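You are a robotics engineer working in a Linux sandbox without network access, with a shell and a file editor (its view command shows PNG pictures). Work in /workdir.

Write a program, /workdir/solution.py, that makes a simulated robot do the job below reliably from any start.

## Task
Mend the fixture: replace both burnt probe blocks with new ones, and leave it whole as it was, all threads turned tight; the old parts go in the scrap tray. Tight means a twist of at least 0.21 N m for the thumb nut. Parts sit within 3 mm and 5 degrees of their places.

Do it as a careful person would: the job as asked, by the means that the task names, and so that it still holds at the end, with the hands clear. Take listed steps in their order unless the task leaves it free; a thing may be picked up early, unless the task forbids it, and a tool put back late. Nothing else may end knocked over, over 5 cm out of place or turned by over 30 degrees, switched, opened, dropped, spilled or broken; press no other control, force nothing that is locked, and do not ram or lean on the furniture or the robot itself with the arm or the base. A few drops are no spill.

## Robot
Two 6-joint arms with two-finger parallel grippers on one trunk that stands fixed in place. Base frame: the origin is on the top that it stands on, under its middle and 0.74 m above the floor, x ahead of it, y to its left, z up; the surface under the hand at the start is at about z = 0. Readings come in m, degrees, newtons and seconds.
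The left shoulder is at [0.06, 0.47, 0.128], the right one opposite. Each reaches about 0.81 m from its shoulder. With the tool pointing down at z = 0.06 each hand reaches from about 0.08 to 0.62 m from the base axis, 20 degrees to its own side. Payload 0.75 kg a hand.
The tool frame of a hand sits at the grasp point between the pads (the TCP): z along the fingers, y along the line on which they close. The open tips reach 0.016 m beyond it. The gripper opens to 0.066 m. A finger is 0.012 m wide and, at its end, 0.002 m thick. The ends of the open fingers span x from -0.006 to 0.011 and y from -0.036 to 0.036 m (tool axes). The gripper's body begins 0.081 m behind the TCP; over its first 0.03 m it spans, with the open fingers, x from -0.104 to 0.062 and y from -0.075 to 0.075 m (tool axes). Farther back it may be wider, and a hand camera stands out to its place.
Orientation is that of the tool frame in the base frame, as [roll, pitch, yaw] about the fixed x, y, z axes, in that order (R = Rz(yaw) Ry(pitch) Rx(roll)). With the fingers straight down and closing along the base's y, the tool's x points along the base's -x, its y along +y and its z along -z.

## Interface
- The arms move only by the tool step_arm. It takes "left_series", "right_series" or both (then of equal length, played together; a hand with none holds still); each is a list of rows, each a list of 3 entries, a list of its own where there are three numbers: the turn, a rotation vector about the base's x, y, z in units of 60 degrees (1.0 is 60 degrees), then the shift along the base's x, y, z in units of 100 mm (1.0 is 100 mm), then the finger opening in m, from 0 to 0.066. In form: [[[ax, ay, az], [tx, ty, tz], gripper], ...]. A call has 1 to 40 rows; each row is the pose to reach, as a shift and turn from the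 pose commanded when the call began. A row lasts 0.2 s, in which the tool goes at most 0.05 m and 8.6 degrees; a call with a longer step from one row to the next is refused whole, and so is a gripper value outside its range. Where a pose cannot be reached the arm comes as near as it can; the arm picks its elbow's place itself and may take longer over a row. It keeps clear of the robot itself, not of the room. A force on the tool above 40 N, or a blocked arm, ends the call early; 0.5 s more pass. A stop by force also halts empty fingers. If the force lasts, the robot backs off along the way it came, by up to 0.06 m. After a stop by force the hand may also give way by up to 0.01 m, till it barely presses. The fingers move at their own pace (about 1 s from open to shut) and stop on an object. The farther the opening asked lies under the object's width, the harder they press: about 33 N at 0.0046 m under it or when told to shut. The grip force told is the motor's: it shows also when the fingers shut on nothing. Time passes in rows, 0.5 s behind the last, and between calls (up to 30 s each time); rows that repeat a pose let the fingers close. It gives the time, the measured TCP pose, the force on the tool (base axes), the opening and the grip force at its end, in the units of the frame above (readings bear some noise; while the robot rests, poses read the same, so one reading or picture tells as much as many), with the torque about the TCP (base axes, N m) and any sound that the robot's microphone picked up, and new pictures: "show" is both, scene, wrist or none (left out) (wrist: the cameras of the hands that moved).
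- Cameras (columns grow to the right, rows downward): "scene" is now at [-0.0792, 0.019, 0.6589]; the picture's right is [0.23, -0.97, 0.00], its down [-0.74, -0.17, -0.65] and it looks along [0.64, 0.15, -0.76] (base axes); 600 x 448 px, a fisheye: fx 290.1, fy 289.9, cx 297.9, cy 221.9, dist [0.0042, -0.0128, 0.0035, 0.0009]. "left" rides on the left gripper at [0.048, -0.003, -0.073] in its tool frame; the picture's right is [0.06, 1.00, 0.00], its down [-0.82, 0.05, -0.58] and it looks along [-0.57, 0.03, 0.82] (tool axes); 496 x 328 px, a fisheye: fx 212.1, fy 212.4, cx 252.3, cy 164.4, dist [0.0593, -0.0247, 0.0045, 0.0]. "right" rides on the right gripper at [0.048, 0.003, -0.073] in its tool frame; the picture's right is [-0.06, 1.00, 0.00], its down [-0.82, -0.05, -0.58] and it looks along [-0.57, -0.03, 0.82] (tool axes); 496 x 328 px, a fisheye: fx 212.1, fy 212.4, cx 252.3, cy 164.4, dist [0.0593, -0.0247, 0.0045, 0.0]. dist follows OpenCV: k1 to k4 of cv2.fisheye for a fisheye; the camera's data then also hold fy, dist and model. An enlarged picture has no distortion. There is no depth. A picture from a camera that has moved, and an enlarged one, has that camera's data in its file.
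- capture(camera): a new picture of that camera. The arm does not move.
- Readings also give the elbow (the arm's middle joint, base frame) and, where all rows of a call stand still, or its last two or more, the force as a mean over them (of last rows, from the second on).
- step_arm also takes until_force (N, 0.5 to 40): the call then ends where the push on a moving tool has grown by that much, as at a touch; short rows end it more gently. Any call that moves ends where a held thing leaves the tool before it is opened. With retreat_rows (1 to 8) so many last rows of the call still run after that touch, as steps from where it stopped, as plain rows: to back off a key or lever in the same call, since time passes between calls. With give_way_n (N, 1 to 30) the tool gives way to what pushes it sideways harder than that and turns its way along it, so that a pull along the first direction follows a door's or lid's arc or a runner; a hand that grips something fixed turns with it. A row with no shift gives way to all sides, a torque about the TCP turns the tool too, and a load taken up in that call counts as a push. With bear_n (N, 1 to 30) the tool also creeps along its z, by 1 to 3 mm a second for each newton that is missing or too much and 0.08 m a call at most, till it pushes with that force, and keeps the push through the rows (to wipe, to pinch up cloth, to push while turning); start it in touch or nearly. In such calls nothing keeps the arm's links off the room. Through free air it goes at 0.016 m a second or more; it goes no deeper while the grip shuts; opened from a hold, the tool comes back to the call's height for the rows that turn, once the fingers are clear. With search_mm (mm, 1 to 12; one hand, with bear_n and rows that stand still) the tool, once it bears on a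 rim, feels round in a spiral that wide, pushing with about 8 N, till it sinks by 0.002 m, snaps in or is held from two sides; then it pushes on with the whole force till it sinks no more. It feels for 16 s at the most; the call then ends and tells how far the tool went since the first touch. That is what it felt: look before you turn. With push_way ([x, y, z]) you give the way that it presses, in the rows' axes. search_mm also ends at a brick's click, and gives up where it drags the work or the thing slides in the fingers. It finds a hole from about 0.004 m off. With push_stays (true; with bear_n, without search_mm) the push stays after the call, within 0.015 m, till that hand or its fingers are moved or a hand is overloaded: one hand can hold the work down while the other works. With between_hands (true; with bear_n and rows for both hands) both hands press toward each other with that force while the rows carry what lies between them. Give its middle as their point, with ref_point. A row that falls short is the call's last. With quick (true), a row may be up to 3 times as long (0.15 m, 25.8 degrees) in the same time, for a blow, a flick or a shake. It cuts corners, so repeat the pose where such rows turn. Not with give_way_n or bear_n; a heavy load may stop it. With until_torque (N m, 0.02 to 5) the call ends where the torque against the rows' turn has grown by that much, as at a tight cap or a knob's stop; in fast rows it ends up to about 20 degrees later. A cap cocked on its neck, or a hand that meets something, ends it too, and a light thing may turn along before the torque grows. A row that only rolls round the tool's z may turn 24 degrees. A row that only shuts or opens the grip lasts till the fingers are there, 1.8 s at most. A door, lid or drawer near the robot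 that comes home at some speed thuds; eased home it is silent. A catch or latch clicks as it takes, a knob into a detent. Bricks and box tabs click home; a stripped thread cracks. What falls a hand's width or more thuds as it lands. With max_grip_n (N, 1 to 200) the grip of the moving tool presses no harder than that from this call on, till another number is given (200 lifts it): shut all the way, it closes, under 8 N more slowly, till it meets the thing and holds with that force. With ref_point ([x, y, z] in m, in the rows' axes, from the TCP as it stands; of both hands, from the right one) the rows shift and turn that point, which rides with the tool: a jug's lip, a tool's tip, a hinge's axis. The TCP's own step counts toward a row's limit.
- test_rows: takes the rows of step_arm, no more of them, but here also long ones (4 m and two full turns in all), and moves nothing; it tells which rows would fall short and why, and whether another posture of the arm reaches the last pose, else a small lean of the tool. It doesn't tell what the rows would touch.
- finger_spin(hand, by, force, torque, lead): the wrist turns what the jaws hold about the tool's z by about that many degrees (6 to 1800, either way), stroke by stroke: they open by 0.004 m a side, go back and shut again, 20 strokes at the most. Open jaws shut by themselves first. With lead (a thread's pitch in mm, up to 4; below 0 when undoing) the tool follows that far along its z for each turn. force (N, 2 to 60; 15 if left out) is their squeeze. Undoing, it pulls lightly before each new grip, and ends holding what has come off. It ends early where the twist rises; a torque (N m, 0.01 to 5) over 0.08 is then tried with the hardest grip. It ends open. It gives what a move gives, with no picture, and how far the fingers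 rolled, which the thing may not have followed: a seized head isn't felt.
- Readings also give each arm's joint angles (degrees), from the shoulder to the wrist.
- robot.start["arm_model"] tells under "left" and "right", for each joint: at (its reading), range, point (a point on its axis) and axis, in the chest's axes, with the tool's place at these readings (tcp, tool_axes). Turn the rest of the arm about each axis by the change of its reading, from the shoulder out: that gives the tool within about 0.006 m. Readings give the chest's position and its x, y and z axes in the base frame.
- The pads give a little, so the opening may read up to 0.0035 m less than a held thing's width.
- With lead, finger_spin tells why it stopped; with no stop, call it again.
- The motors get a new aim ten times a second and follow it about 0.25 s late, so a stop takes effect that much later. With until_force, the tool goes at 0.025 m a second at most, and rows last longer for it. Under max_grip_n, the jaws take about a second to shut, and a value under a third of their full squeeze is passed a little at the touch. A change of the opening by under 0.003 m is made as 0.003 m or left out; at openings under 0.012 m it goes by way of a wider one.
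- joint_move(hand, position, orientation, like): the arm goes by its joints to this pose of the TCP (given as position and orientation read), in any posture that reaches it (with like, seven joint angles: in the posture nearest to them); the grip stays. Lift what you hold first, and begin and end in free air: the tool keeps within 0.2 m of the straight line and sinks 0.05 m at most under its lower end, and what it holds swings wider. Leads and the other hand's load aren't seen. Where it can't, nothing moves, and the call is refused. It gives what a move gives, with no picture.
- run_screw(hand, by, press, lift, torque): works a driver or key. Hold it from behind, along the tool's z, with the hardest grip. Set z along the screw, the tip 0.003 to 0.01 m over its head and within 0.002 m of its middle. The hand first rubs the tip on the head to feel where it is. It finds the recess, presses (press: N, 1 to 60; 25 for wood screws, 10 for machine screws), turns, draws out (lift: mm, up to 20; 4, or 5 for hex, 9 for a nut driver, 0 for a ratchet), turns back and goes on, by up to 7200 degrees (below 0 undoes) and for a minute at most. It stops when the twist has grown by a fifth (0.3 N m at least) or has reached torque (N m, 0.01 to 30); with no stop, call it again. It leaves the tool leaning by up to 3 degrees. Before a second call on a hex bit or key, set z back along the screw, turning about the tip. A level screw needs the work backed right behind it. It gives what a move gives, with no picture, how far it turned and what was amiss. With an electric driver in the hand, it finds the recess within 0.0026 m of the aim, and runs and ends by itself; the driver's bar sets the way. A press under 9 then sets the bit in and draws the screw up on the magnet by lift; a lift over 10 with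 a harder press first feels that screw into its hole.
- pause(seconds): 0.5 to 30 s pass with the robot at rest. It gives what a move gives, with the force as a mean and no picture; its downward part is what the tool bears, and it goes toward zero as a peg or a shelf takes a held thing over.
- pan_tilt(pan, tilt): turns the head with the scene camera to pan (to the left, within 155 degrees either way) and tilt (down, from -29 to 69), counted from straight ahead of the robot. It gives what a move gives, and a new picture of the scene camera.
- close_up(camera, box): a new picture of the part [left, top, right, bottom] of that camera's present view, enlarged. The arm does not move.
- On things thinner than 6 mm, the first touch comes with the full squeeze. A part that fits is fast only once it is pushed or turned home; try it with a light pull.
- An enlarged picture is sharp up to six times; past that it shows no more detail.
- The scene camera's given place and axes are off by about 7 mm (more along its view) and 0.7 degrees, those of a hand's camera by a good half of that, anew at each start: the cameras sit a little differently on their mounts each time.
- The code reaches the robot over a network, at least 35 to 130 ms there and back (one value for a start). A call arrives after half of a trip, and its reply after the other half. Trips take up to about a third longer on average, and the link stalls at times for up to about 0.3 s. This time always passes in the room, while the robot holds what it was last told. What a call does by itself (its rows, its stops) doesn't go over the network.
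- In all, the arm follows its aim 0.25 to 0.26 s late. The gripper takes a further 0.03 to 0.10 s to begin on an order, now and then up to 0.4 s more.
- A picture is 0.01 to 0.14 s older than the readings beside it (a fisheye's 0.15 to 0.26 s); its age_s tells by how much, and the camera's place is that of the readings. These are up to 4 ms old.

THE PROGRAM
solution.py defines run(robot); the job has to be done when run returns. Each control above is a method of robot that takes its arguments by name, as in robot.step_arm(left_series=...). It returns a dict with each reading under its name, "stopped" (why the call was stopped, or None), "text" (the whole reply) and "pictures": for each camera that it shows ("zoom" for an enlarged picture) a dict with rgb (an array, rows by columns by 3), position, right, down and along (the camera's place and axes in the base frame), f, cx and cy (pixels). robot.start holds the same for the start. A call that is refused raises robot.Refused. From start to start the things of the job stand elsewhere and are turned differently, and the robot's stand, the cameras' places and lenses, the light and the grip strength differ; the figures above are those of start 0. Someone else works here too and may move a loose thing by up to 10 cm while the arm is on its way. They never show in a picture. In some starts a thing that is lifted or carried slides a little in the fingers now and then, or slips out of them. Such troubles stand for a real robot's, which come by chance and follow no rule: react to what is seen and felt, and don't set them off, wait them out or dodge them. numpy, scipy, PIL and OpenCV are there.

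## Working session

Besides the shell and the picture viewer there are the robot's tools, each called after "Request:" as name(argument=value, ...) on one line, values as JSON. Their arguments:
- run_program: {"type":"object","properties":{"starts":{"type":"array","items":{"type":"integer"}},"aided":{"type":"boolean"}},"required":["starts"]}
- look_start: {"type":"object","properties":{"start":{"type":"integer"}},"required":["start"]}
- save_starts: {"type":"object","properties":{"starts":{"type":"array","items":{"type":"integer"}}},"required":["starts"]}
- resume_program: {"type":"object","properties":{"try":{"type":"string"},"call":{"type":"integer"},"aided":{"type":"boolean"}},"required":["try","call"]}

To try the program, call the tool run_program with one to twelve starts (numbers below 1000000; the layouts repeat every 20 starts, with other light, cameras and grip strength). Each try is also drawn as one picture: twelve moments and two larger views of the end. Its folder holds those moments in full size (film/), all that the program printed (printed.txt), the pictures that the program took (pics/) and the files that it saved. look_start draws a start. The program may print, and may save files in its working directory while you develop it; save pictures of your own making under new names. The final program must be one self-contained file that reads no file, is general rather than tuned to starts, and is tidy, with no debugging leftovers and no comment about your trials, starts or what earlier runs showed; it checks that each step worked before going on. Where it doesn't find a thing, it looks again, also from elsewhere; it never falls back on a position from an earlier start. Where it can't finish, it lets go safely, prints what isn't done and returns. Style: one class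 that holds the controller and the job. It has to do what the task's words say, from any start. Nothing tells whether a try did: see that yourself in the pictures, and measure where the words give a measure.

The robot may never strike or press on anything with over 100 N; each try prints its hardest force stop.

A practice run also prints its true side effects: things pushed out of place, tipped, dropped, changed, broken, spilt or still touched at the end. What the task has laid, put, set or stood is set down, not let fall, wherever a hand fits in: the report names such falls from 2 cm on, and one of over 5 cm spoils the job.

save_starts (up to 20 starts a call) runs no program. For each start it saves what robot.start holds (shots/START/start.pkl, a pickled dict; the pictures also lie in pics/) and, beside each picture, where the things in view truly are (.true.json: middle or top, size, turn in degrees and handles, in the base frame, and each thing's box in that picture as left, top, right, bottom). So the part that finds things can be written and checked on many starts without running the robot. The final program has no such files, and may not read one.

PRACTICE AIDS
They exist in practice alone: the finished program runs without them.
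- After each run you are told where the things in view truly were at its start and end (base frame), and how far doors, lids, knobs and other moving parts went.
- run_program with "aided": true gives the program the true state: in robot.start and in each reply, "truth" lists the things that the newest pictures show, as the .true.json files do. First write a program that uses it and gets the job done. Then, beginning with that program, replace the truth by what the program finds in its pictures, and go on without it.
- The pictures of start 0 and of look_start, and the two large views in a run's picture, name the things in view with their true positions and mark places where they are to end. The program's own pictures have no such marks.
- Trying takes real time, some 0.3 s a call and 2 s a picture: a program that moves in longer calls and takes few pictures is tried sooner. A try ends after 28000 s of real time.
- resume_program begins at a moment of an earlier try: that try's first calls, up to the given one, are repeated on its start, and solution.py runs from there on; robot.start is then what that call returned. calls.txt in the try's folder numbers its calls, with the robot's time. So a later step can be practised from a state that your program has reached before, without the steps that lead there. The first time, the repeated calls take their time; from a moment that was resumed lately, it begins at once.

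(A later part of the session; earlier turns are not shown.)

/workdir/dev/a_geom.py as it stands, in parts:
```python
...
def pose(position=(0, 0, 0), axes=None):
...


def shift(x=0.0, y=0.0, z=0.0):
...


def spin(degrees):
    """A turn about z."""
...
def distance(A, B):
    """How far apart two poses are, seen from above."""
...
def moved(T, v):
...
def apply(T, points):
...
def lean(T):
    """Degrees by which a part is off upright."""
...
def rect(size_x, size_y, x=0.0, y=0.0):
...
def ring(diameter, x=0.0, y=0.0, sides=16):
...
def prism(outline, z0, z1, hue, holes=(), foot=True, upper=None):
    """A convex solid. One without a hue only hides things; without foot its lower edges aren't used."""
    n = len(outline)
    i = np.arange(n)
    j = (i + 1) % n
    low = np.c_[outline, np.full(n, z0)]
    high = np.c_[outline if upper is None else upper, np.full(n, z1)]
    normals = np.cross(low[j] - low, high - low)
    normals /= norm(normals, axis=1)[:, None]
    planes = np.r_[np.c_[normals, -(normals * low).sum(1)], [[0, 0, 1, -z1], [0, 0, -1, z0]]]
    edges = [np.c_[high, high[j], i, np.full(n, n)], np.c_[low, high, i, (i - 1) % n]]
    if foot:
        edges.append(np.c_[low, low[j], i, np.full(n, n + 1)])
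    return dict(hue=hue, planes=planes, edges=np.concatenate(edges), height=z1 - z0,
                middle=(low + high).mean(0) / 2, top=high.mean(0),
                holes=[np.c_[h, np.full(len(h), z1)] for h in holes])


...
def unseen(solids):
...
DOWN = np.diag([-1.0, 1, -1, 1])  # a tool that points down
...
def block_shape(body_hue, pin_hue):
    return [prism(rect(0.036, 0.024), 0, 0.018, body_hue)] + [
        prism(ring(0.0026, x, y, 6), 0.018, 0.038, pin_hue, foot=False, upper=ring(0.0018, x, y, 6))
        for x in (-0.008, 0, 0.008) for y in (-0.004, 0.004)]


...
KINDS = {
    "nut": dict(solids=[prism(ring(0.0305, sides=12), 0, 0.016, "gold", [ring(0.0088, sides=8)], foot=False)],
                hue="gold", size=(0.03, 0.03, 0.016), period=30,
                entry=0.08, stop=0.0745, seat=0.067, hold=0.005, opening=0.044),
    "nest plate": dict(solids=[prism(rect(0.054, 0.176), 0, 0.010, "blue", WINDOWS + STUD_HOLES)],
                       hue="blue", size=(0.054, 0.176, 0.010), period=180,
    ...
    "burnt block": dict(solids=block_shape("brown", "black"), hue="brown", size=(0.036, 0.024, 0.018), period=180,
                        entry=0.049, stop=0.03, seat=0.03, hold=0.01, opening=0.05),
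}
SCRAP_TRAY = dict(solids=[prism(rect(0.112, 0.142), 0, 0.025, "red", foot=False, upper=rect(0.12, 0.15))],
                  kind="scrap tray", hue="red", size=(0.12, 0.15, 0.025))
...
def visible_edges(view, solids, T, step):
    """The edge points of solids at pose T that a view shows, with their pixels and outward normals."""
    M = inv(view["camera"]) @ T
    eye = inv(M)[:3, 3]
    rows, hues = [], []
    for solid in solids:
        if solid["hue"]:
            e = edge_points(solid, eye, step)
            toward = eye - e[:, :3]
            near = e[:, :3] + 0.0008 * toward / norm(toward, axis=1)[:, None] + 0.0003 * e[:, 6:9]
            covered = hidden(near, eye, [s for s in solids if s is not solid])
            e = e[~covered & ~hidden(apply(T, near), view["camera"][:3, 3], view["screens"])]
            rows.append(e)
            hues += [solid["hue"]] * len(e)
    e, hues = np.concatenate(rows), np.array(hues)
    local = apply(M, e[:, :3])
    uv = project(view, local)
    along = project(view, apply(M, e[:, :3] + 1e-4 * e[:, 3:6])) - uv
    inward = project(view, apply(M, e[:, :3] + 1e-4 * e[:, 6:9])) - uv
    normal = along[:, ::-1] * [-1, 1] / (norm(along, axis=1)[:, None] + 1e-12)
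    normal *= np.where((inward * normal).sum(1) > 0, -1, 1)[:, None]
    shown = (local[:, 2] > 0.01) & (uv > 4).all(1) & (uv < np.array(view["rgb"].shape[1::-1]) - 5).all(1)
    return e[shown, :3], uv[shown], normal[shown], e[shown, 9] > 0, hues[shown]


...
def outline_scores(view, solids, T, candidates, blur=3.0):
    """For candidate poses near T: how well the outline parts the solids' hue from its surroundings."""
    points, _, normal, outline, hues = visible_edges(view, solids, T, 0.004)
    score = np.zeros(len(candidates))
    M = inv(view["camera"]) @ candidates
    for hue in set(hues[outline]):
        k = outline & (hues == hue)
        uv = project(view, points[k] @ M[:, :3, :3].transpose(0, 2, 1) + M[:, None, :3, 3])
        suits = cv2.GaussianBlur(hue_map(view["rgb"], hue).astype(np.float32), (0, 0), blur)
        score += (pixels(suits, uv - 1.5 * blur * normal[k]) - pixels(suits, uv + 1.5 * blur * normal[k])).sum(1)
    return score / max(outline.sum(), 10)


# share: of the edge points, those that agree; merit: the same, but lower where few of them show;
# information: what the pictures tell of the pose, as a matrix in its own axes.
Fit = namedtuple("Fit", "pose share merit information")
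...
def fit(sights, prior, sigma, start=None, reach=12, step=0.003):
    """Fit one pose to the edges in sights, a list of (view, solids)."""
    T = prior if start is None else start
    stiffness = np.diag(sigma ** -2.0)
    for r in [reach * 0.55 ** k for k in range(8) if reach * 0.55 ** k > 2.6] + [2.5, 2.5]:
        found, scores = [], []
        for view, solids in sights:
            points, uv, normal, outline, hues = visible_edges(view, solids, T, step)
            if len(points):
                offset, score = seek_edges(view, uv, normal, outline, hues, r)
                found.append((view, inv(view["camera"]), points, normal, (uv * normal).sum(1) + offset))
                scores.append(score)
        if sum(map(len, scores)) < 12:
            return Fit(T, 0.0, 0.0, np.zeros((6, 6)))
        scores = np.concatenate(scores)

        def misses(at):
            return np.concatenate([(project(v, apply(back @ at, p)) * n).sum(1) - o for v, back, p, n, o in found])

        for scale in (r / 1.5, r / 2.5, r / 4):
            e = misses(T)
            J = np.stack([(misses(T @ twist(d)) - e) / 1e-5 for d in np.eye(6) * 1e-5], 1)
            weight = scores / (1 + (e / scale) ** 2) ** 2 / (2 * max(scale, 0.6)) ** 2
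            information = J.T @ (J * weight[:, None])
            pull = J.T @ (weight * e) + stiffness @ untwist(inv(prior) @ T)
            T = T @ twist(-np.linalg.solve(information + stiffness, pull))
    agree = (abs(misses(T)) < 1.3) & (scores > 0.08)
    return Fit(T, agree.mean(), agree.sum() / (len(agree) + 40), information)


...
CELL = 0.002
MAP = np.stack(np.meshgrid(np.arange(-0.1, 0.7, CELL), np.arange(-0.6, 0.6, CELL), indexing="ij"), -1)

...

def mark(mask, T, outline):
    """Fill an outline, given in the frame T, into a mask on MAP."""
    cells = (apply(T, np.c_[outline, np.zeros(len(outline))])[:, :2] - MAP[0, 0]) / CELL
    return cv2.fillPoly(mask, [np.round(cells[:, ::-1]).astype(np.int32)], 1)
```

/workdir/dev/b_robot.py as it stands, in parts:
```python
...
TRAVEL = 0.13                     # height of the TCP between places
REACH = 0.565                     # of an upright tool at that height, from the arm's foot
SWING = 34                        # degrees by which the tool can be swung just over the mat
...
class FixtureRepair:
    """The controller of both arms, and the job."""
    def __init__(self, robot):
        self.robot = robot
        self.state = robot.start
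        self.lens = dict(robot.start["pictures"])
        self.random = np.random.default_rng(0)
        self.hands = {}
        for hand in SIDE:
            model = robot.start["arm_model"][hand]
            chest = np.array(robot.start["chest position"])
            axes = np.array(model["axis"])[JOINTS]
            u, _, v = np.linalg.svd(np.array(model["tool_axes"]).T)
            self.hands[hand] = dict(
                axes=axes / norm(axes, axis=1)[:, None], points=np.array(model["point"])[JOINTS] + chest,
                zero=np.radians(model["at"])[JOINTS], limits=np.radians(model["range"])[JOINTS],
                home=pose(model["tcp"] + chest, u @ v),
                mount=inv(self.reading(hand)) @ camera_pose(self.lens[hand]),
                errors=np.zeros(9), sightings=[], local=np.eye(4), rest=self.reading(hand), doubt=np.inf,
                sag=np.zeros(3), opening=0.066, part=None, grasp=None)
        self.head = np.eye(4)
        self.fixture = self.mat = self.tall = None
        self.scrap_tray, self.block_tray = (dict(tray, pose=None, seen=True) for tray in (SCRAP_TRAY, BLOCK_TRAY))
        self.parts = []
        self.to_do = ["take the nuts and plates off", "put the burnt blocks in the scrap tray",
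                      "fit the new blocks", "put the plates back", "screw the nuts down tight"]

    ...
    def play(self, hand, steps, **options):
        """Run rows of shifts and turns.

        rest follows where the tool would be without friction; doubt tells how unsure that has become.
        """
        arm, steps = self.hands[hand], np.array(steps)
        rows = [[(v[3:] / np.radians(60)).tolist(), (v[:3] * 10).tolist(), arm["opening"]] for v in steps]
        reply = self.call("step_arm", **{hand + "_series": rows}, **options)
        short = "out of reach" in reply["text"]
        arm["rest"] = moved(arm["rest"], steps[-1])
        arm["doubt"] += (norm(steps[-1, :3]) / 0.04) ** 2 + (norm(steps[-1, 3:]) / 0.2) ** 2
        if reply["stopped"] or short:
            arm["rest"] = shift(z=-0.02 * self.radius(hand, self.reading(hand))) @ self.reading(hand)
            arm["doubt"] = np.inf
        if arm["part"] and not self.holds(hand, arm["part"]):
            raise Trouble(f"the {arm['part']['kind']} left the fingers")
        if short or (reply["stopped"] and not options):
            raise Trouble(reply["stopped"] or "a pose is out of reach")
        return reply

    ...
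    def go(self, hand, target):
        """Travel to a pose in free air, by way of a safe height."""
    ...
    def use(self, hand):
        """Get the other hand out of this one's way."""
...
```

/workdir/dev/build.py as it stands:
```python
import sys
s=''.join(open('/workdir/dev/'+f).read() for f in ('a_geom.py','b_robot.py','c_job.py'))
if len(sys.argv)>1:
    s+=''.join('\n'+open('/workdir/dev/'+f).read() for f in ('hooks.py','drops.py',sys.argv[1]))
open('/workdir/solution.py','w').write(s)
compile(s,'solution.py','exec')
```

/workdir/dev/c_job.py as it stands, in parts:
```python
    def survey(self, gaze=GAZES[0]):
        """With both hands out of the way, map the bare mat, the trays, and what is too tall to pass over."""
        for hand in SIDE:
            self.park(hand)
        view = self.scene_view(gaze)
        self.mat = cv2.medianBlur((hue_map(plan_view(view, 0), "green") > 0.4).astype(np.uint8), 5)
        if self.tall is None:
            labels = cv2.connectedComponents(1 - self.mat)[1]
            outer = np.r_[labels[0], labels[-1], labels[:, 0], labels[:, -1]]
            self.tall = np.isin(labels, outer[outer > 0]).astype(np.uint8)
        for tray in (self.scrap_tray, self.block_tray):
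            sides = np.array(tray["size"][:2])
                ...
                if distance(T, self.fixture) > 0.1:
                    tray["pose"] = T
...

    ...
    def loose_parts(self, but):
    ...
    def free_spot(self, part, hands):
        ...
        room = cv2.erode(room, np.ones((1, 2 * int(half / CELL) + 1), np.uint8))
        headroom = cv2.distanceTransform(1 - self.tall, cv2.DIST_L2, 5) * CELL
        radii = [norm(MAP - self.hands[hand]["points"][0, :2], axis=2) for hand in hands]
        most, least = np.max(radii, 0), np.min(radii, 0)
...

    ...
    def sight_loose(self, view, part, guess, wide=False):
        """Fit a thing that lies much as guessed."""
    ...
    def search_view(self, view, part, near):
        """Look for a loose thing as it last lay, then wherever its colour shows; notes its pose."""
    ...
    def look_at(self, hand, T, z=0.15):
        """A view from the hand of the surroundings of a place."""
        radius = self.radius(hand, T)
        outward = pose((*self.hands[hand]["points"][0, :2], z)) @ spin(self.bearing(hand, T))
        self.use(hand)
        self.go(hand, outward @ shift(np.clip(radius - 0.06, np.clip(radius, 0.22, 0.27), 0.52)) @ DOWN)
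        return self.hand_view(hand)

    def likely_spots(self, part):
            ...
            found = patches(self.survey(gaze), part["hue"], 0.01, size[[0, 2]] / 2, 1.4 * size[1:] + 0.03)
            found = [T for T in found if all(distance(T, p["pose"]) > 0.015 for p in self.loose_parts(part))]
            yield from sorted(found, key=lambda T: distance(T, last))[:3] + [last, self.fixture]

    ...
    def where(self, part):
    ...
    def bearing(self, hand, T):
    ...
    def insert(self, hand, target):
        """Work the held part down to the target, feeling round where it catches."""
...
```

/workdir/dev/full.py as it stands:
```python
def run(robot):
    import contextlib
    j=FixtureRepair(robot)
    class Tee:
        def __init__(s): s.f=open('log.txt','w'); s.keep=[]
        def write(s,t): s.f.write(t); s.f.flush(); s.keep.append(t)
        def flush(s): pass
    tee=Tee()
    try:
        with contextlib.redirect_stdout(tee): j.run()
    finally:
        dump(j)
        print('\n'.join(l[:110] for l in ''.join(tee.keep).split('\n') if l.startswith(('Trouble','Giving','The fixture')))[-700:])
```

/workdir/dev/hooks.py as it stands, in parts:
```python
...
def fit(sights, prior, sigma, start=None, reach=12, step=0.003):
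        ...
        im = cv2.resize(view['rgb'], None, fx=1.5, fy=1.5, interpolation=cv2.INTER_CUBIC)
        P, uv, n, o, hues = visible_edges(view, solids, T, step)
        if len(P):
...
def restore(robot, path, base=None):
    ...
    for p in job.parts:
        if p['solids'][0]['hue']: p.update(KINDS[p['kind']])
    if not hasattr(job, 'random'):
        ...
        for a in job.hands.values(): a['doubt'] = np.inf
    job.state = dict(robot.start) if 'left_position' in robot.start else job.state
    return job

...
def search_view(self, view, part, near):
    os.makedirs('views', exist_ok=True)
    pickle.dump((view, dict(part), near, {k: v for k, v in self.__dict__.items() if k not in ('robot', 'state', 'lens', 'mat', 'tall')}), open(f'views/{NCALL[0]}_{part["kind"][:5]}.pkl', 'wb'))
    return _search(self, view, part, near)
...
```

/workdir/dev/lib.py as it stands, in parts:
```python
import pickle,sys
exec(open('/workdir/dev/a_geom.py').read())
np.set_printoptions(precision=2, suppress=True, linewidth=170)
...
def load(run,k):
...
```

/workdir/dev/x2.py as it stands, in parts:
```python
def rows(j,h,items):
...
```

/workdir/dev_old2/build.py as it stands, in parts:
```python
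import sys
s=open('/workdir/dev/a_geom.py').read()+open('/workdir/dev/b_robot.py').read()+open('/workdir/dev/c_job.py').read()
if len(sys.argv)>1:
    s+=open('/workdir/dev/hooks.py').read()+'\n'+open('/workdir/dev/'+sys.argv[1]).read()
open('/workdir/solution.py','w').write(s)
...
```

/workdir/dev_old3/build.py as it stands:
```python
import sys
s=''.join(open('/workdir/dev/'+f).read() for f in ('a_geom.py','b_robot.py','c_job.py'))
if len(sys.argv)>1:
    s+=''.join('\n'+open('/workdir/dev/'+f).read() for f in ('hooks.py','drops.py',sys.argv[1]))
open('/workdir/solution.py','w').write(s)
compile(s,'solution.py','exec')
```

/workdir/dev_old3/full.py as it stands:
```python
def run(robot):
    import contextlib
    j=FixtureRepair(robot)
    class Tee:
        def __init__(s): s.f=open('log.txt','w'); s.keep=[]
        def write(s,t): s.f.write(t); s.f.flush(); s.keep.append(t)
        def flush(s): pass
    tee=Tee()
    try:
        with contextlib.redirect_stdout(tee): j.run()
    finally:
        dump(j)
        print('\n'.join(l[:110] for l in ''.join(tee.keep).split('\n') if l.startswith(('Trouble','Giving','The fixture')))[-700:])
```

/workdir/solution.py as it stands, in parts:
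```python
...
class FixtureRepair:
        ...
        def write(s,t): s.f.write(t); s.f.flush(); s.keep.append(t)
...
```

```bash
cd /workdir; python3 - <<'E'
import pickle,numpy as np,cv2,json,glob
ims=[]
for s in (37,20,22,24):
    j=pickle.load(open(f'/workdir/runs/029_start{s}/job.pkl','rb'))
    im=np.dstack([j['tall']*200,j['mat']*160,j['mat']*0]).astype(np.uint8)[::-1,::-1].copy()
    h=cv2.distanceTransform(1-j['tall'],cv2.DIST_L2,5)*.002
    im[(abs(h-.1)<.0015)[::-1,::-1]]=255
    ims.append(im)
cv2.imwrite('/tmp/m.png',np.vstack([np.hstack(ims[:2]),np.hstack(ims[2:])])[...,::-1])
for n in range(20):
    for f in glob.glob(f'/workdir/shots/{n}/pics/*scene.true.json'):
        t=json.load(open(f)); t=t if isinstance(t,list) else t.get('things',t)
        for o in t:
            if 'leaf' in str(o.get('name','')): print(n,{k:v for k,v in o.items() if k not in('box','name')})
E
```

```text
1 {'centre': [0.606, -0.04, 0.133], 'size': [0.42, 0.193, 0.265], 'yaw': -90.0, 'tilt': 0, 'foot_top_z': [0.0, 0.265]}
2 {'centre': [0.592, -0.185, 0.133], 'size': [0.42, 0.193, 0.265], 'yaw': -89.0, 'tilt': 0, 'foot_top_z': [0.0, 0.265]}
3 {'centre': [0.515, -0.091, 0.133], 'size': [0.42, 0.193, 0.265], 'yaw': -100.0, 'tilt': 0, 'foot_top_z': [0.0, 0.265]}
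4 {'centre': [0.61, -0.016, 0.133], 'size': [0.42, 0.193, 0.265], 'yaw': -81.0, 'tilt': 0, 'foot_top_z': [0.0, 0.265]}
5 {'centre': [0.496, -0.129, 0.133], 'size': [0.42, 0.193, 0.265], 'yaw': -89.0, 'tilt': 0, 'foot_top_z': [0.0, 0.265]}
7 {'centre': [0.504, -0.102, 0.133], 'size': [0.42, 0.193, 0.265], 'yaw': -87.0, 'tilt': 0, 'foot_top_z': [0.0, 0.265]}
8 {'centre': [0.504, -0.163, 0.133], 'size': [0.42, 0.193, 0.265], 'yaw': -98.0, 'tilt': 0, 'foot_top_z': [0.0, 0.265]}
9 {'centre': [0.431, 0.138, 0.133], 'size': [0.42, 0.193, 0.265], 'yaw': -80.0, 'tilt': 0, 'foot_top_z': [0.0, 0.265]}
10 {'centre': [0.427, -0.004, 0.133], 'size': [0.42, 0.193, 0.265], 'yaw': -80.0, 'tilt': 0, 'foot_top_z': [0.0, 0.265]}
11 {'centre': [0.498, -0.006, 0.133], 'size': [0.42, 0.193, 0.265], 'yaw': -91.0, 'tilt': 0, 'foot_top_z': [0.0, 0.265]}
12 {'centre': [0.577, -0.111, 0.133], 'size': [0.42, 0.193, 0.265], 'yaw': -101.0, 'tilt': 0, 'foot_top_z': [0.0, 0.265]}
13 {'centre': [0.493, 0.137, 0.133], 'size': [0.42, 0.193, 0.265], 'yaw': -92.0, 'tilt': 0, 'foot_top_z': [0.0, 0.265]}
14 {'centre': [0.594, -0.088, 0.133], 'size': [0.42, 0.193, 0.265], 'yaw': -95.0, 'tilt': 0, 'foot_top_z': [0.0, 0.265]}
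16 {'centre': [0.648, 0.053, 0.133], 'size': [0.42, 0.193, 0.265], 'yaw': -92.0, 'tilt': 0, 'foot_top_z': [0.0, 0.265]}
17 {'centre': [0.515, 0.081, 0.133], 'size': [0.42, 0.193, 0.265], 'yaw': -92.0, 'tilt': 0, 'foot_top_z': [0.0, 0.265]}
18 {'centre': [0.641, -0.119, 0.133], 'size': [0.42, 0.193, 0.265], 'yaw': -87.0, 'tilt': 0, 'foot_top_z': [0.0, 0.265]}
19 {'centre': [0.529, -0.163, 0.133], 'size': [0.42, 0.193, 0.265], 'yaw': -88.0, 'tilt': 0, 'foot_top_z': [0.0, 0.265]}
```

View /tmp/m.png

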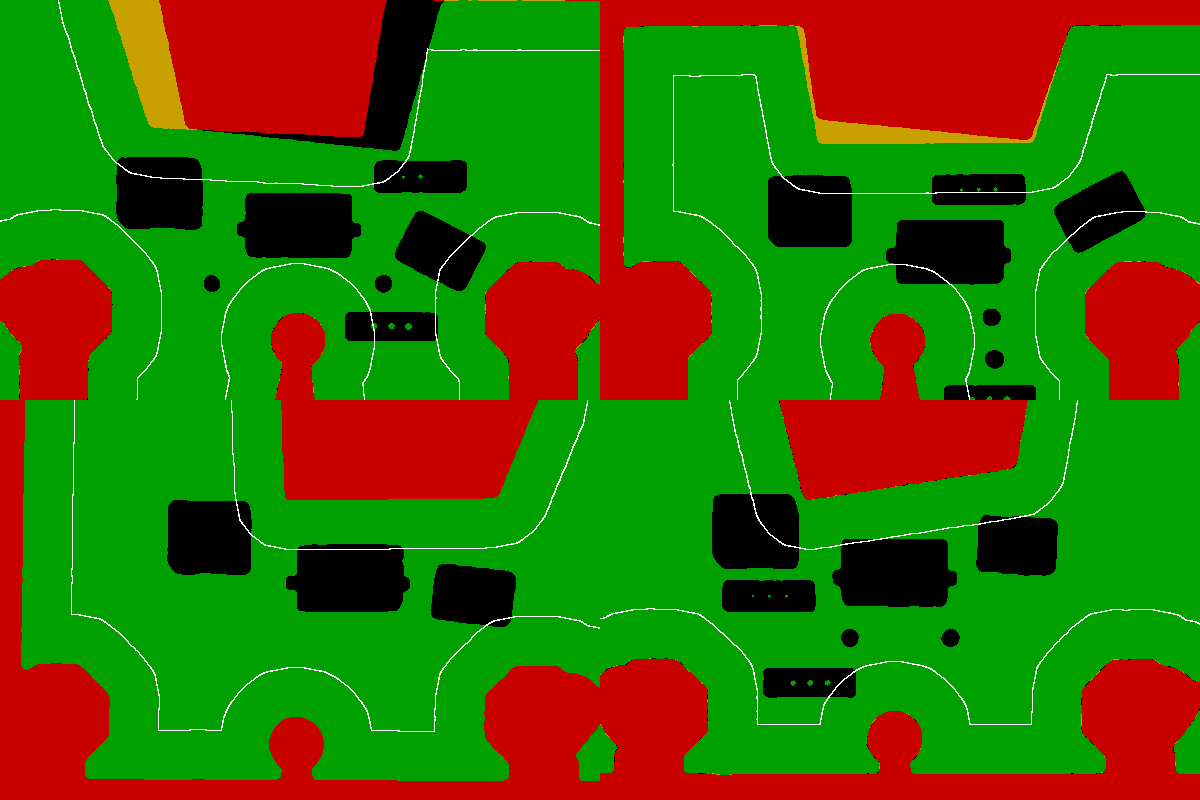

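```bash
cd /workdir; python3 - <<'E'
p='dev/a_geom.py'; s=open(p).read()
def rep(a,b,n=1):
    global s
    assert s.count(a)>=1,a
    if n==1: assert s.count(a)==1,(a,s.count(a))
    s=s.replace(a,b)
rep('''    return [prism(rect(0.036, 0.024), 0, 0.018, body_hue)] + [
        prism(ring(0.0026, x, y, 6), 0.018, 0.038, pin_hue, foot=False, upper=ring(0.0018, x, y, 6))
        for x in (-0.008, 0, 0.008) for y in (-0.004, 0.004)]
''','''    pins = [prism(ring(0.0026, x, y, 6), 0.018, 0.038, pin_hue, foot=False, upper=ring(0.0018, x, y, 6))
            for x in (-0.008, 0, 0.008) for y in (-0.004, 0.004)]
    return [prism(rect(0.036, 0.024), 0, 0.018, body_hue)] + [dict(pin, thin=True) for pin in pins]
''')
rep("height=z1 - z0,\n","height=z1 - z0, thin=False,\n")
rep('''    """The edge points of solids at pose T that a view shows, with their pixels and outward normals."""''',
    '''    """The edges of solids at pose T that a view shows: points, pixels, outward normals, hues and two flags."""''')
rep("            rows.append(e)\n","            rows.append(np.c_[e, np.full(len(e), solid[\"thin\"])])\n")
rep("return e[shown, :3], uv[shown], normal[shown], e[shown, 9] > 0, hues[shown]","return e[shown, :3], uv[shown], normal[shown], hues[shown], e[shown, 9] > 0, e[shown, 10] > 0")
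rep("points, _, normal, outline, hues = visible_edges","points, _, normal, hues, outline, _ = visible_edges")
rep("points, uv, normal, outline, hues = visible_edges","points, uv, normal, hues, outline, thin = visible_edges")
rep("found, scores = [], []","found, scores, thick = [], [], []")
rep("                scores.append(score)\n","                scores.append(score)\n                thick.append(~thin)\n")
rep("        scores = np.concatenate(scores)\n","        scores, thick = np.concatenate(scores), np.concatenate(thick)\n")
rep("    return Fit(T, agree.mean(), agree.sum() / (len(agree) + 40), information)",
    "    share = max(agree.mean(), agree[thick].sum() / max(thick.sum(), 30))\n    return Fit(T, share, agree.sum() / (len(agree) + 40), information)")
rep("# share: of the edge points, those that agree; merit: the same, but lower where few of them show;\n# information: what the pictures tell of the pose, as a matrix in its own axes.",
    "# share: of the edge points, those that agree (thin pins may fail to show); merit: the same of all\n# points, but lower where they are few; information: what the pictures tell of the pose, in its own axes.")
rep("entry=0.049, stop=0.03, seat=0.03, hold=0.01, opening=0.05)","entry=0.049, stop=0.03, seat=0.03, hold=0.0115, opening=0.05)")
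rep("np.arange(-0.1, 0.7, CELL)","np.arange(-0.2, 0.7, CELL)")
rep('''def mark(mask, T, outline):''','''def on_map(image, points):
    """The values that an image on MAP has at some points."""
    cells = np.round((np.asarray(points)[..., :2] - MAP[0, 0]) / CELL).astype(int)
    return image[tuple(np.moveaxis(np.clip(cells, 0, np.array(image.shape) - 1), -1, 0))]


def mark(mask, T, outline):''')
open(p,'w').write(s)

p='dev/b_robot.py'; s=open(p).read()
rep("REACH = 0.565 ","STRETCH = 0.602                   # the most from shoulder to wrist\nHAND = 0.2                        # from the wrist to the TCP\nREACH = 0.565 ")
rep("of an upright tool at that height,","of an upright tool at TRAVEL,")
rep('''        """Run rows of shifts and turns.
''','''        """Run rows of shifts and turns; those that would overstretch the arm are drawn in.
''')
rep('''        arm, steps = self.hands[hand], np.array(steps)
''','''        arm, steps = self.hands[hand], np.array(steps, float)
        for v in steps:
            x, y, z = apply(moved(arm["rest"], v), (0, 0, -HAND)) - arm["points"][1]
            v[:2] -= np.array([x, y]) * max(1 - np.sqrt(STRETCH ** 2 - z ** 2) / np.hypot(x, y), 0)
''')
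rep("self.fixture = self.mat = self.tall = None","self.fixture = self.mat = self.headroom = None")
open(p,'w').write(s)

p='dev/c_job.py'; s=open(p).read()
rep('''        if self.tall is None:
            labels = cv2.connectedComponents(1 - self.mat)[1]
            outer = np.r_[labels[0], labels[-1], labels[:, 0], labels[:, -1]]
            self.tall = np.isin(labels, outer[outer > 0]).astype(np.uint8)
''','''        if self.headroom is None:  # what is tall hides the mat right up to the map's border
            labels = cv2.connectedComponents(1 - np.pad(self.mat, 1))[1]
            self.headroom = cv2.distanceTransform(np.uint8(labels != labels[0, 0]), cv2.DIST_L2, 5)[1:-1, 1:-1] * CELL
''')
rep('''"""With both hands out of the way, map the bare mat, the trays, and what is too tall to pass over."""''','''"""With both hands out of the way, map the bare mat, the trays, and how far off tall things are."""''')
rep('''        headroom = cv2.distanceTransform(1 - self.tall, cv2.DIST_L2, 5) * CELL
''','''        on_way = [on_map(self.headroom, MAP + k * (self.fixture[:2, 3] - MAP)) for k in (0, 0.25, 0.5)]
        headroom = np.where(MAP[..., 0] > self.fixture[0, 3], np.min(on_way, 0), self.headroom)
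''')
rep('''        """A view from the hand of the surroundings of a place."""
        radius = self.radius(hand, T)
        outward = pose((*self.hands[hand]["points"][0, :2], z)) @ spin(self.bearing(hand, T))
        self.use(hand)
        self.go(hand, outward @ shift(np.clip(radius - 0.06, np.clip(radius, 0.22, 0.27), 0.52)) @ DOWN)
''','''        """A view from the hand of the surroundings of a place, taken clear of tall things."""
        radius = self.radius(hand, T)
        radius = np.clip(radius - 0.06, np.clip(radius, 0.22, 0.27), 0.52)
        outward = pose((*self.hands[hand]["points"][0, :2], z)) @ spin(self.bearing(hand, T))
        while radius > 0.27 and on_map(self.headroom, apply(outward, (radius, 0, 0))) < 0.1:
            radius -= 0.01
        self.use(hand)
        self.go(hand, outward @ shift(radius) @ DOWN)
''')
rep('''            found = [T for T in found if all(distance(T, p["pose"]) > 0.015 for p in self.loose_parts(part))]
''','''            found = [T for T in found if on_map(self.headroom, T[:2, 3]) > 0.01
                     and all(distance(T, other["pose"]) > 0.015 for other in self.loose_parts(part))]
''')
open(p,'w').write(s)
p='dev/hooks.py'; s=open(p).read()
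rep("P, uv, n, o, hues = visible_edges","P, uv, n, hues, o, _ = visible_edges")
rep("'mat', 'tall')","'mat', 'tall', 'headroom')")
rep("    job.state = dict(robot.start) if","    if not hasattr(job, 'headroom'):\n        tall = np.pad(job.tall, ((50, 0), (0, 0)), constant_values=1); job.mat = np.pad(job.mat, ((50, 0), (0, 0)))\n        job.headroom = cv2.distanceTransform(1 - tall, cv2.DIST_L2, 5) * CELL\n    job.scrap_tray['solids'] = SCRAP_TRAY['solids']\n    job.state = dict(robot.start) if")
rep("        if p['solids'][0]['hue']: p.update(KINDS[p['kind']])","        hue = p['solids'][0]['hue']; p.update(KINDS[p['kind']])\n        if not hue: p['solids'] = unseen(p['solids'])")
open(p,'w').write(s)
E
grep -n "visible_edges" dev/lib.py; python3 dev/build.py; cat > /tmp/t8.py <<'E'
import sys,pickle,glob,time; sys.path.insert(0,'/workdir')
from solution import *
for s in (20,24,37,35):
  for f in sorted(glob.glob(f'/workdir/runs/029_start{s}/views/*burnt*.pkl'))[:9]:
    view,part,near,d=pickle.load(open(f,'rb'))
    j=FixtureRepair.__new__(FixtureRepair); j.__dict__.update(d)
    me=[p for p in j.parts if p['kind']==part['kind'] and np.allclose(p['place'],part['place'])][0]
    for p in j.parts: p['solids']=KINDS[p['kind']]['solids']
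    t=time.time(); sh=j.sight_loose(view,me,me['pose'],True).share if me['pose'] is not None else -1
    r=j.search_view(view,me,near)
    print(s,f.split('/')[-1],r,round(sh,2),(me['pose'][:3,3]*1000).round(),round(lean(me['pose'])),round(time.time()-t,1))
E
python3 /tmp/t8.py
```

```text
24:    P,uv,n,o,hues=visible_edges(view,solids,T,step)
20 197_burnt.pkl True 0.99 [301.  -3.  -1.] 0 0.1
20 227_burnt.pkl True 0.94 [266. 204.   2.] 0 0.1
20 261_burnt.pkl True 0.87 [264. 144.   1.] 0 0.1
20 265_burnt.pkl True 0.9 [264. 144.   1.] 0 0.1
20 270_burnt.pkl True 0.82 [265. 143.   1.] 0 0.1
20 274_burnt.pkl True 0.81 [264. 144.   1.] 0 0.1
20 278_burnt.pkl False 0.0 [264. 144.   1.] 0 0.0
20 280_burnt.pkl False 0.0 [264. 144.   1.] 0 0.0
20 282_burnt.pkl True 0.83 [264. 144.   0.] 0 0.1
24 222_burnt.pkl True 0.98 [423. 314.  -1.] 0 0.1
24 251_burnt.pkl True 0.8 [426. 250.   3.] 0 0.1
24 255_burnt.pkl True 0.83 [426. 249.   3.] 0 0.1
24 259_burnt.pkl True 0.88 [426. 247.   0.] 0 0.1
24 263_burnt.pkl True 0.78 [429. 245.   1.] 4 1.3
24 268_burnt.pkl True 0.88 [428. 247.   1.] 0 0.1
24 272_burnt.pkl True 0.79 [428. 246.   0.] 6 2.5
24 277_burnt.pkl True 0.84 [427. 246.  -0.] 0 0.1
24 281_burnt.pkl True 0.91 [427. 245.  -0.] 7 0.1
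37 231_burnt.pkl True 0.54 [317. 302.  -0.] 0 1.3
37 261_burnt.pkl True 0.76 [322. 247.   2.] 0 1.2
37 265_burnt.pkl True 0.73 [323. 243.   2.] 0 1.2
37 269_burnt.pkl True 0.77 [321. 242.   1.] 0 1.2
37 271_burnt.pkl False 0.0 [324. 244.   2.] 0 0.0
37 273_burnt.pkl False 0.0 [324. 244.   2.] 0 0.0
37 275_burnt.pkl True 0.78 [318. 249.   1.] 0 2.4
37 279_burnt.pkl False 0.87 [324. 244.   2.] 0 0.1
37 285_burnt.pkl True 0.8 [321. 246.   2.] 0 1.3
35 251_burnt.pkl True 0.94 [347. 252.   2.] 0 0.1
35 281_burnt.pkl True 0.85 [346. 192.   2.] 0 0.1
```

```bash
cd /workdir; sed -i 's/P,uv,n,o,hues=visible_edges/P,uv,n,hues,o,_=visible_edges/' dev/lib.py; python3 dev/build.py full.py; nproc
```

```text
2
```

Request:
run_program(starts=[40,42,46,29,30,38,36,33])

```text
start 40: the program ran to its end; ended at 1285 s after 556 calls; force stops 0; side effects: none; picture: runs/030_start40/film.png
truly, at the start (base frame, m): probe block middle [0.242, -0.368, 0.023], turned -62.0 degrees; probe block middle [0.175, -0.1, 0.049], turned -90.0 degrees; probe block middle [0.271, -0.42, 0.023], turned -62.0 degrees; guide plate middle [0.175, -0.1, 0.053], turned -90.0 degrees; nest plate middle [0.175, -0.1, 0.063], turned -90.0 degrees; thumb nut middle [0.175, -0.03, 0.075], turned -90.0 degrees; thumb nut middle [0.175, -0.17, 0.075], turned -90.0 degrees; burnt probe block middle [0.175, -0.066, 0.049], turned -90.0 degrees; burnt probe block middle [0.175, -0.134, 0.049], turned -90.0 degrees; scrap tray inside top [0.255, 0.17, 0.004], turned -90.0 degrees; block tray middle [0.257, -0.394, 0.008], turned -62.0 degrees; scrap tray middle [0.255, 0.17, 0.013], turned -90.0 degrees
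truly, at the end (base frame, m): probe block middle [0.175, -0.066, 0.049], turned -90.0 degrees; probe block middle [0.175, -0.1, 0.049], turned -90.0 degrees; probe block middle [0.175, -0.134, 0.049], turned -90.0 degrees; guide plate middle [0.175, -0.1, 0.053], turned -90.0 degrees; nest plate middle [0.175, -0.1, 0.063], turned -90.0 degrees; thumb nut middle [0.175, -0.03, 0.075], turned 172.0 degrees; thumb nut middle [0.175, -0.17, 0.075], turned -130.0 degrees; burnt probe block middle [0.256, 0.147, 0.023], turned -89.0 degrees; burnt probe block middle [0.252, 0.207, 0.023], turned -90.0 degrees; scrap tray inside top [0.255, 0.17, 0.004], turned -90.0 degrees; block tray middle [0.257, -0.394, 0.008], turned -62.0 degrees; scrap tray middle [0.255, 0.17, 0.013], turned -90.0 degrees
Trouble: the guide plate left the fingers.
The fixture is mended.

start 42: the program ran to its end; ended at 1407 s after 583 calls; force stops 0; side effects: none; picture: runs/030_start42/film.png
truly, at the start (base frame, m): probe block middle [0.302, -0.314, 0.023], turned -97.0 degrees; probe block middle [0.325, -0.1, 0.049], turned -90.0 degrees; probe block middle [0.294, -0.374, 0.023], turned -97.0 degrees; guide plate middle [0.325, -0.1, 0.053], turned -90.0 degrees; nest plate middle [0.325, -0.1, 0.063], turned -90.0 degrees; thumb nut middle [0.325, -0.03, 0.075], turned -90.0 degrees; thumb nut middle [0.325, -0.17, 0.075], turned -90.0 degrees; burnt probe block middle [0.325, -0.066, 0.049], turned -90.0 degrees; burnt probe block middle [0.325, -0.134, 0.049], turned -90.0 degrees; scrap tray inside top [0.405, 0.17, 0.004], turned -90.0 degrees; block tray middle [0.298, -0.344, 0.008], turned -97.0 degrees; scrap tray middle [0.405, 0.17, 0.013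], turned -90.0 degrees; leaflet middle [0.592, -0.185, 0.133], turned -89.0 degrees
truly, at the end (base frame, m): probe block middle [0.325, -0.066, 0.049], turned -90.0 degrees; probe block middle [0.325, -0.1, 0.049], turned -90.0 degrees; probe block middle [0.325, -0.134, 0.049], turned -90.0 degrees; guide plate middle [0.325, -0.1, 0.053], turned -90.0 degrees; nest plate middle [0.325, -0.1, 0.063], turned -90.0 degrees; thumb nut middle [0.325, -0.03, 0.075], turned 139.0 degrees; thumb nut middle [0.325, -0.17, 0.075], turned 165.0 degrees; burnt probe block middle [0.41, 0.145, 0.023], turned -89.0 degrees; burnt probe block middle [0.41, 0.204, 0.023], turned -89.0 degrees; scrap tray inside top [0.405, 0.17, 0.004], turned -90.0 degrees; block tray middle [0.298, -0.344, 0.008], turned -97.0 degrees; scrap tray middle [0.405, 0.17, 0.013], turned -90.0 degrees
The fixture is mended.

start 46: the program ran to its end; ended at 1347 s after 561 calls; force stops 0; side effects: none; picture: runs/030_start46/film.png
truly, at the start (base frame, m): probe block middle [0.31, -0.333, 0.023], turned -64.0 degrees; probe block middle [0.225, -0.1, 0.049], turned -90.0 degrees; probe block middle [0.336, -0.387, 0.023], turned -64.0 degrees; guide plate middle [0.225, -0.1, 0.053], turned -90.0 degrees; nest plate middle [0.225, -0.1, 0.063], turned -90.0 degrees; thumb nut middle [0.225, -0.03, 0.075], turned -90.0 degrees; thumb nut middle [0.225, -0.17, 0.075], turned -90.0 degrees; burnt probe block middle [0.225, -0.066, 0.049], turned -90.0 degrees; burnt probe block middle [0.225, -0.134, 0.049], turned -90.0 degrees; scrap tray inside top [0.305, 0.17, 0.004], turned -90.0 degrees; block tray middle [0.323, -0.36, 0.008], turned -64.0 degrees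; scrap tray middle [0.305, 0.17, 0.013], turned -90.0 degrees
truly, at the end (base frame, m): probe block middle [0.225, -0.066, 0.049], turned -90.0 degrees; probe block middle [0.225, -0.1, 0.049], turned -90.0 degrees; probe block middle [0.225, -0.134, 0.049], turned -90.0 degrees; guide plate middle [0.225, -0.1, 0.053], turned -90.0 degrees; nest plate middle [0.225, -0.1, 0.063], turned -90.0 degrees; thumb nut middle [0.225, -0.03, 0.075], turned -173.0 degrees; thumb nut middle [0.225, -0.17, 0.075], turned -112.0 degrees; burnt probe block middle [0.303, 0.142, 0.023], turned -90.0 degrees; burnt probe block middle [0.304, 0.203, 0.023], turned -89.0 degrees; scrap tray inside top [0.305, 0.17, 0.004], turned -90.0 degrees; block tray middle [0.323, -0.36, 0.008], turned -64.0 degrees; scrap tray middle [0.305, 0.17, 0.013], turned -90.0 degrees
The fixture is mended.

start 29: the program ran to its end; ended at 326 s after 139 calls; force stops 0; side effects: pf nest is still touched; picture: runs/030_start29/film.png
truly, at the start (base frame, m): probe block middle [0.078, -0.185, 0.023], turned -91.0 degrees; probe block middle [0.125, 0.05, 0.049], turned -90.0 degrees; probe block middle [0.077, -0.245, 0.023], turned -91.0 degrees; guide plate middle [0.125, 0.05, 0.053], turned -90.0 degrees; nest plate middle [0.125, 0.05, 0.063], turned -90.0 degrees; thumb nut middle [0.125, 0.12, 0.075], turned -90.0 degrees; thumb nut middle [0.125, -0.02, 0.075], turned -90.0 degrees; burnt probe block middle [0.125, 0.084, 0.049], turned -90.0 degrees; burnt probe block middle [0.125, 0.016, 0.049], turned -90.0 degrees; scrap tray inside top [0.205, 0.32, 0.004], turned -90.0 degrees; leaflet middle [0.431, 0.138, 0.133], turned -80.0 degrees; scrap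 tray middle [0.205, 0.32, 0.013], turned -90.0 degrees; block tray middle [0.078, -0.215, 0.008], turned -91.0 degrees
truly, at the end (base frame, m): probe block middle [0.078, -0.185, 0.023], turned -91.0 degrees; probe block middle [0.125, 0.05, 0.049], turned -90.0 degrees; probe block middle [0.077, -0.245, 0.023], turned -91.0 degrees; guide plate middle [0.125, 0.05, 0.053], turned -90.0 degrees; nest plate middle [-0.015, 0.123, 0.123], turned -90.0 degrees; thumb nut middle [0.246, -0.093, 0.008], turned -143.0 degrees; burnt probe block middle [0.125, 0.084, 0.049], turned -90.0 degrees; burnt probe block middle [0.125, 0.016, 0.049], turned -90.0 degrees; scrap tray inside top [0.205, 0.32, 0.004], turned -90.0 degrees; scrap tray middle [0.205, 0.32, 0.013], turned -90.0 degrees; block tray middle [0.078, -0.215, 0.008], turned -91.0 degrees; leaflet middle [0.431, 0.138, 0.133], turned -80.0 degrees
Trouble: a pose is out of reach.
Trouble: a pose is out of reach.
Trouble: a pose is out of reach.
Trouble: a pose is out of reach.
Trouble: a pose is out of reach.
Trouble: a pose is out of reach.
Trouble: a pose is out of reach.
Trouble: a pose is out of reach.
Giving up: a step failed 8 times. Not done: take the nuts and plates off; put the burnt blocks in the scrap tr
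Trouble in clearing the hands: a pose is out of reach.
Trouble in clearing the hands: a pose is out of reach.
Trouble in clearing the hands: a pose is out of reach.

start 30: the program ran to its end; ended at 347 s after 141 calls; force stops 0; side effects: pf nest is still touched; picture: runs/030_start30/film.png
truly, at the start (base frame, m): probe block middle [0.169, -0.248, 0.023], turned -103.0 degrees; probe block middle [0.125, 0.05, 0.049], turned -90.0 degrees; probe block middle [0.155, -0.306, 0.023], turned -103.0 degrees; guide plate middle [0.125, 0.05, 0.053], turned -90.0 degrees; nest plate middle [0.125, 0.05, 0.063], turned -90.0 degrees; thumb nut middle [0.125, 0.12, 0.075], turned -90.0 degrees; thumb nut middle [0.125, -0.02, 0.075], turned -90.0 degrees; burnt probe block middle [0.125, 0.084, 0.049], turned -90.0 degrees; burnt probe block middle [0.125, 0.016, 0.049], turned -90.0 degrees; scrap tray inside top [0.205, 0.32, 0.004], turned -90.0 degrees; leaflet middle [0.427, -0.005, 0.133], turned -80.0 degrees; scrap tray middle [0.205, 0.32, 0.013], turned -90.0 degrees; block tray middle [0.162, -0.277, 0.008], turned -103.0 degrees
truly, at the end (base frame, m): probe block middle [0.169, -0.248, 0.023], turned -103.0 degrees; probe block middle [0.125, 0.05, 0.049], turned -90.0 degrees; probe block middle [0.155, -0.306, 0.023], turned -103.0 degrees; guide plate middle [0.125, 0.05, 0.053], turned -90.0 degrees; nest plate middle [-0.006, 0.121, 0.123], turned -90.0 degrees; thumb nut middle [0.0, 0.19, 0.008], turned -158.0 degrees; thumb nut middle [0.123, -0.137, 0.008], turned -152.0 degrees; burnt probe block middle [0.125, 0.084, 0.049], turned -90.0 degrees; burnt probe block middle [0.125, 0.016, 0.049], turned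 -90.0 degrees; scrap tray inside top [0.205, 0.32, 0.004], turned -90.0 degrees; scrap tray middle [0.205, 0.32, 0.013], turned -90.0 degrees; block tray middle [0.162, -0.277, 0.008], turned -103.0 degrees; leaflet middle [0.427, -0.005, 0.133], turned -80.0 degrees
Trouble: a pose is out of reach.
Trouble: a pose is out of reach.
Trouble: a pose is out of reach.
Trouble: a pose is out of reach.
Trouble: a pose is out of reach.
Trouble: a pose is out of reach.
Trouble: a pose is out of reach.
Trouble: a pose is out of reach.
Giving up: a step failed 8 times. Not done: take the nuts and plates off; put the burnt blocks in the scrap tr
Trouble in clearing the hands: a pose is out of reach.
Trouble in clearing the hands: a pose is out of reach.
Trouble in clearing the hands: a pose is out of reach.

start 38: the program ran to its end; ended at 999 s after 442 calls; force stops 0; side effects: none; picture: runs/030_start38/film.png
truly, at the start (base frame, m): probe block middle [0.266, -0.344, 0.023], turned -78.0 degrees; probe block middle [0.325, -0.1, 0.049], turned -90.0 degrees; probe block middle [0.279, -0.403, 0.023], turned -78.0 degrees; guide plate middle [0.325, -0.1, 0.053], turned -90.0 degrees; nest plate middle [0.325, -0.1, 0.063], turned -90.0 degrees; thumb nut middle [0.325, -0.03, 0.075], turned -90.0 degrees; thumb nut middle [0.325, -0.17, 0.075], turned -90.0 degrees; burnt probe block middle [0.325, -0.066, 0.049], turned -90.0 degrees; burnt probe block middle [0.325, -0.134, 0.049], turned -90.0 degrees; scrap tray inside top [0.405, 0.17, 0.004], turned -90.0 degrees; block tray middle [0.273, -0.374, 0.008], turned -78.0 degrees; scrap tray middle [0.405, 0.17, 0.013], turned -90.0 degrees; leaflet middle [0.641, -0.12, 0.133],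 turned -87.0 degrees
truly, at the end (base frame, m): probe block middle [0.325, -0.066, 0.049], turned -90.0 degrees; probe block middle [0.325, -0.1, 0.049], turned -90.0 degrees; probe block middle [0.279, -0.403, 0.023], turned -78.0 degrees; guide plate middle [0.408, -0.347, 0.004], turned -90.0 degrees; nest plate middle [0.113, -0.16, 0.006], turned -90.0 degrees; thumb nut middle [0.199, -0.2, 0.008], turned -138.0 degrees; thumb nut middle [0.2, -0.114, 0.008], turned -138.0 degrees; burnt probe block middle [0.407, 0.141, 0.023], turned -90.0 degrees; burnt probe block middle [0.406, 0.201, 0.023], turned -89.0 degrees; scrap tray inside top [0.405, 0.17, 0.004], turned -90.0 degrees; block tray middle [0.273, -0.374, 0.008], turned -78.0 degrees; scrap tray middle [0.405, 0.17, 0.013], turned -90.0 degrees
Trouble: the block isn't where it was.
Trouble: the block isn't where it was.
Trouble: the block isn't where it was.
Trouble: the block isn't where it was.
Trouble: the block isn't where it was.
Trouble: the block isn't where it was.
Trouble: the block isn't where it was.
Trouble: the block isn't where it was.
Giving up: a step failed 8 times. Not done: fit the new blocks; put the plates back; screw the nuts down tight

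start 36: the program ran to its end; ended at 1265 s after 518 calls; force stops 0; side effects: none; picture: runs/030_start36/film.png
truly, at the start (base frame, m): probe block middle [0.303, -0.217, 0.023], turned -60.0 degrees; probe block middle [0.325, 0.0, 0.049], turned -90.0 degrees; probe block middle [0.333, -0.269, 0.023], turned -60.0 degrees; guide plate middle [0.325, 0.0, 0.053], turned -90.0 degrees; nest plate middle [0.325, 0.0, 0.063], turned -90.0 degrees; thumb nut middle [0.325, 0.07, 0.075], turned -90.0 degrees; thumb nut middle [0.325, -0.07, 0.075], turned -90.0 degrees; burnt probe block middle [0.325, 0.034, 0.049], turned -90.0 degrees; burnt probe block middle [0.325, -0.034, 0.049], turned -90.0 degrees; scrap tray inside top [0.405, 0.27, 0.004], turned -90.0 degrees; block tray middle [0.318, -0.243, 0.008], turned -60.0 degrees; scrap tray middle [0.405, 0.27, 0.013], turned -90.0 degrees; leaflet middle [0.648, 0.054, 0.133], turned -92.0 degrees
truly, at the end (base frame, m): probe block middle [0.325, 0.034, 0.049], turned -90.0 degrees; probe block middle [0.325, 0.0, 0.049], turned -90.0 degrees; probe block middle [0.325, -0.034, 0.049], turned -90.0 degrees; guide plate middle [0.324, 0.001, 0.053], turned -90.0 degrees; nest plate middle [0.325, 0.001, 0.063], turned -90.0 degrees; thumb nut middle [0.325, 0.07, 0.075], turned -113.0 degrees; thumb nut middle [0.325, -0.07, 0.075], turned 160.0 degrees; burnt probe block middle [0.405, 0.242, 0.023], turned -89.0 degrees; burnt probe block middle [0.404, 0.303, 0.023], turned -89.0 degrees; scrap tray inside top [0.405, 0.27, 0.004], turned -90.0 degrees; scrap tray middle [0.405, 0.27, 0.013], turned -90.0 degrees; block tray middle [0.318, -0.243, 0.008], turned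 -60.0 degrees
The fixture is mended.

start 33: the program ran to its end; ended at 1428 s after 580 calls; force stops 0; side effects: none; picture: runs/030_start33/film.png
truly, at the start (base frame, m): probe block middle [0.148, -0.209, 0.023], turned -117.0 degrees; probe block middle [0.175, 0.05, 0.049], turned -90.0 degrees; probe block middle [0.121, -0.262, 0.023], turned -117.0 degrees; guide plate middle [0.175, 0.05, 0.053], turned -90.0 degrees; nest plate middle [0.175, 0.05, 0.063], turned -90.0 degrees; thumb nut middle [0.175, 0.12, 0.075], turned -90.0 degrees; thumb nut middle [0.175, -0.02, 0.075], turned -90.0 degrees; burnt probe block middle [0.175, 0.084, 0.049], turned -90.0 degrees; burnt probe block middle [0.175, 0.016, 0.049], turned -90.0 degrees; scrap tray inside top [0.255, 0.32, 0.004], turned -90.0 degrees; leaflet middle [0.493, 0.137, 0.133], turned -92.0 degrees; scrap tray middle [0.255, 0.32, 0.013], turned -90.0 degrees; block tray middle [0.134, -0.235, 0.008], turned -117.0 degrees
truly, at the end (base frame, m): probe block middle [0.175, 0.016, 0.049], turned -90.0 degrees; probe block middle [0.175, 0.05, 0.049], turned -90.0 degrees; probe block middle [0.175, 0.084, 0.049], turned -90.0 degrees; guide plate middle [0.175, 0.049, 0.053], turned -90.0 degrees; nest plate middle [0.175, 0.05, 0.063], turned -90.0 degrees; thumb nut middle [0.175, 0.12, 0.075], turned -145.0 degrees; thumb nut middle [0.175, -0.02, 0.075], turned 168.0 degrees; burnt probe block middle [0.254, 0.29, 0.023], turned -90.0 degrees; burnt probe block middle [0.255, 0.352, 0.023], turned -90.0 degrees; scrap tray inside top [0.255, 0.32, 0.004], turned -90.0 degrees; scrap tray middle [0.255, 0.32, 0.013], turned -90.0 degrees; leaflet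 middle [0.493, 0.137, 0.133], turned -92.0 degrees; block tray middle [0.134, -0.235, 0.008], turned -117.0 degrees
Trouble: the guide plate isn't where it was.
The fixture is mended.
```

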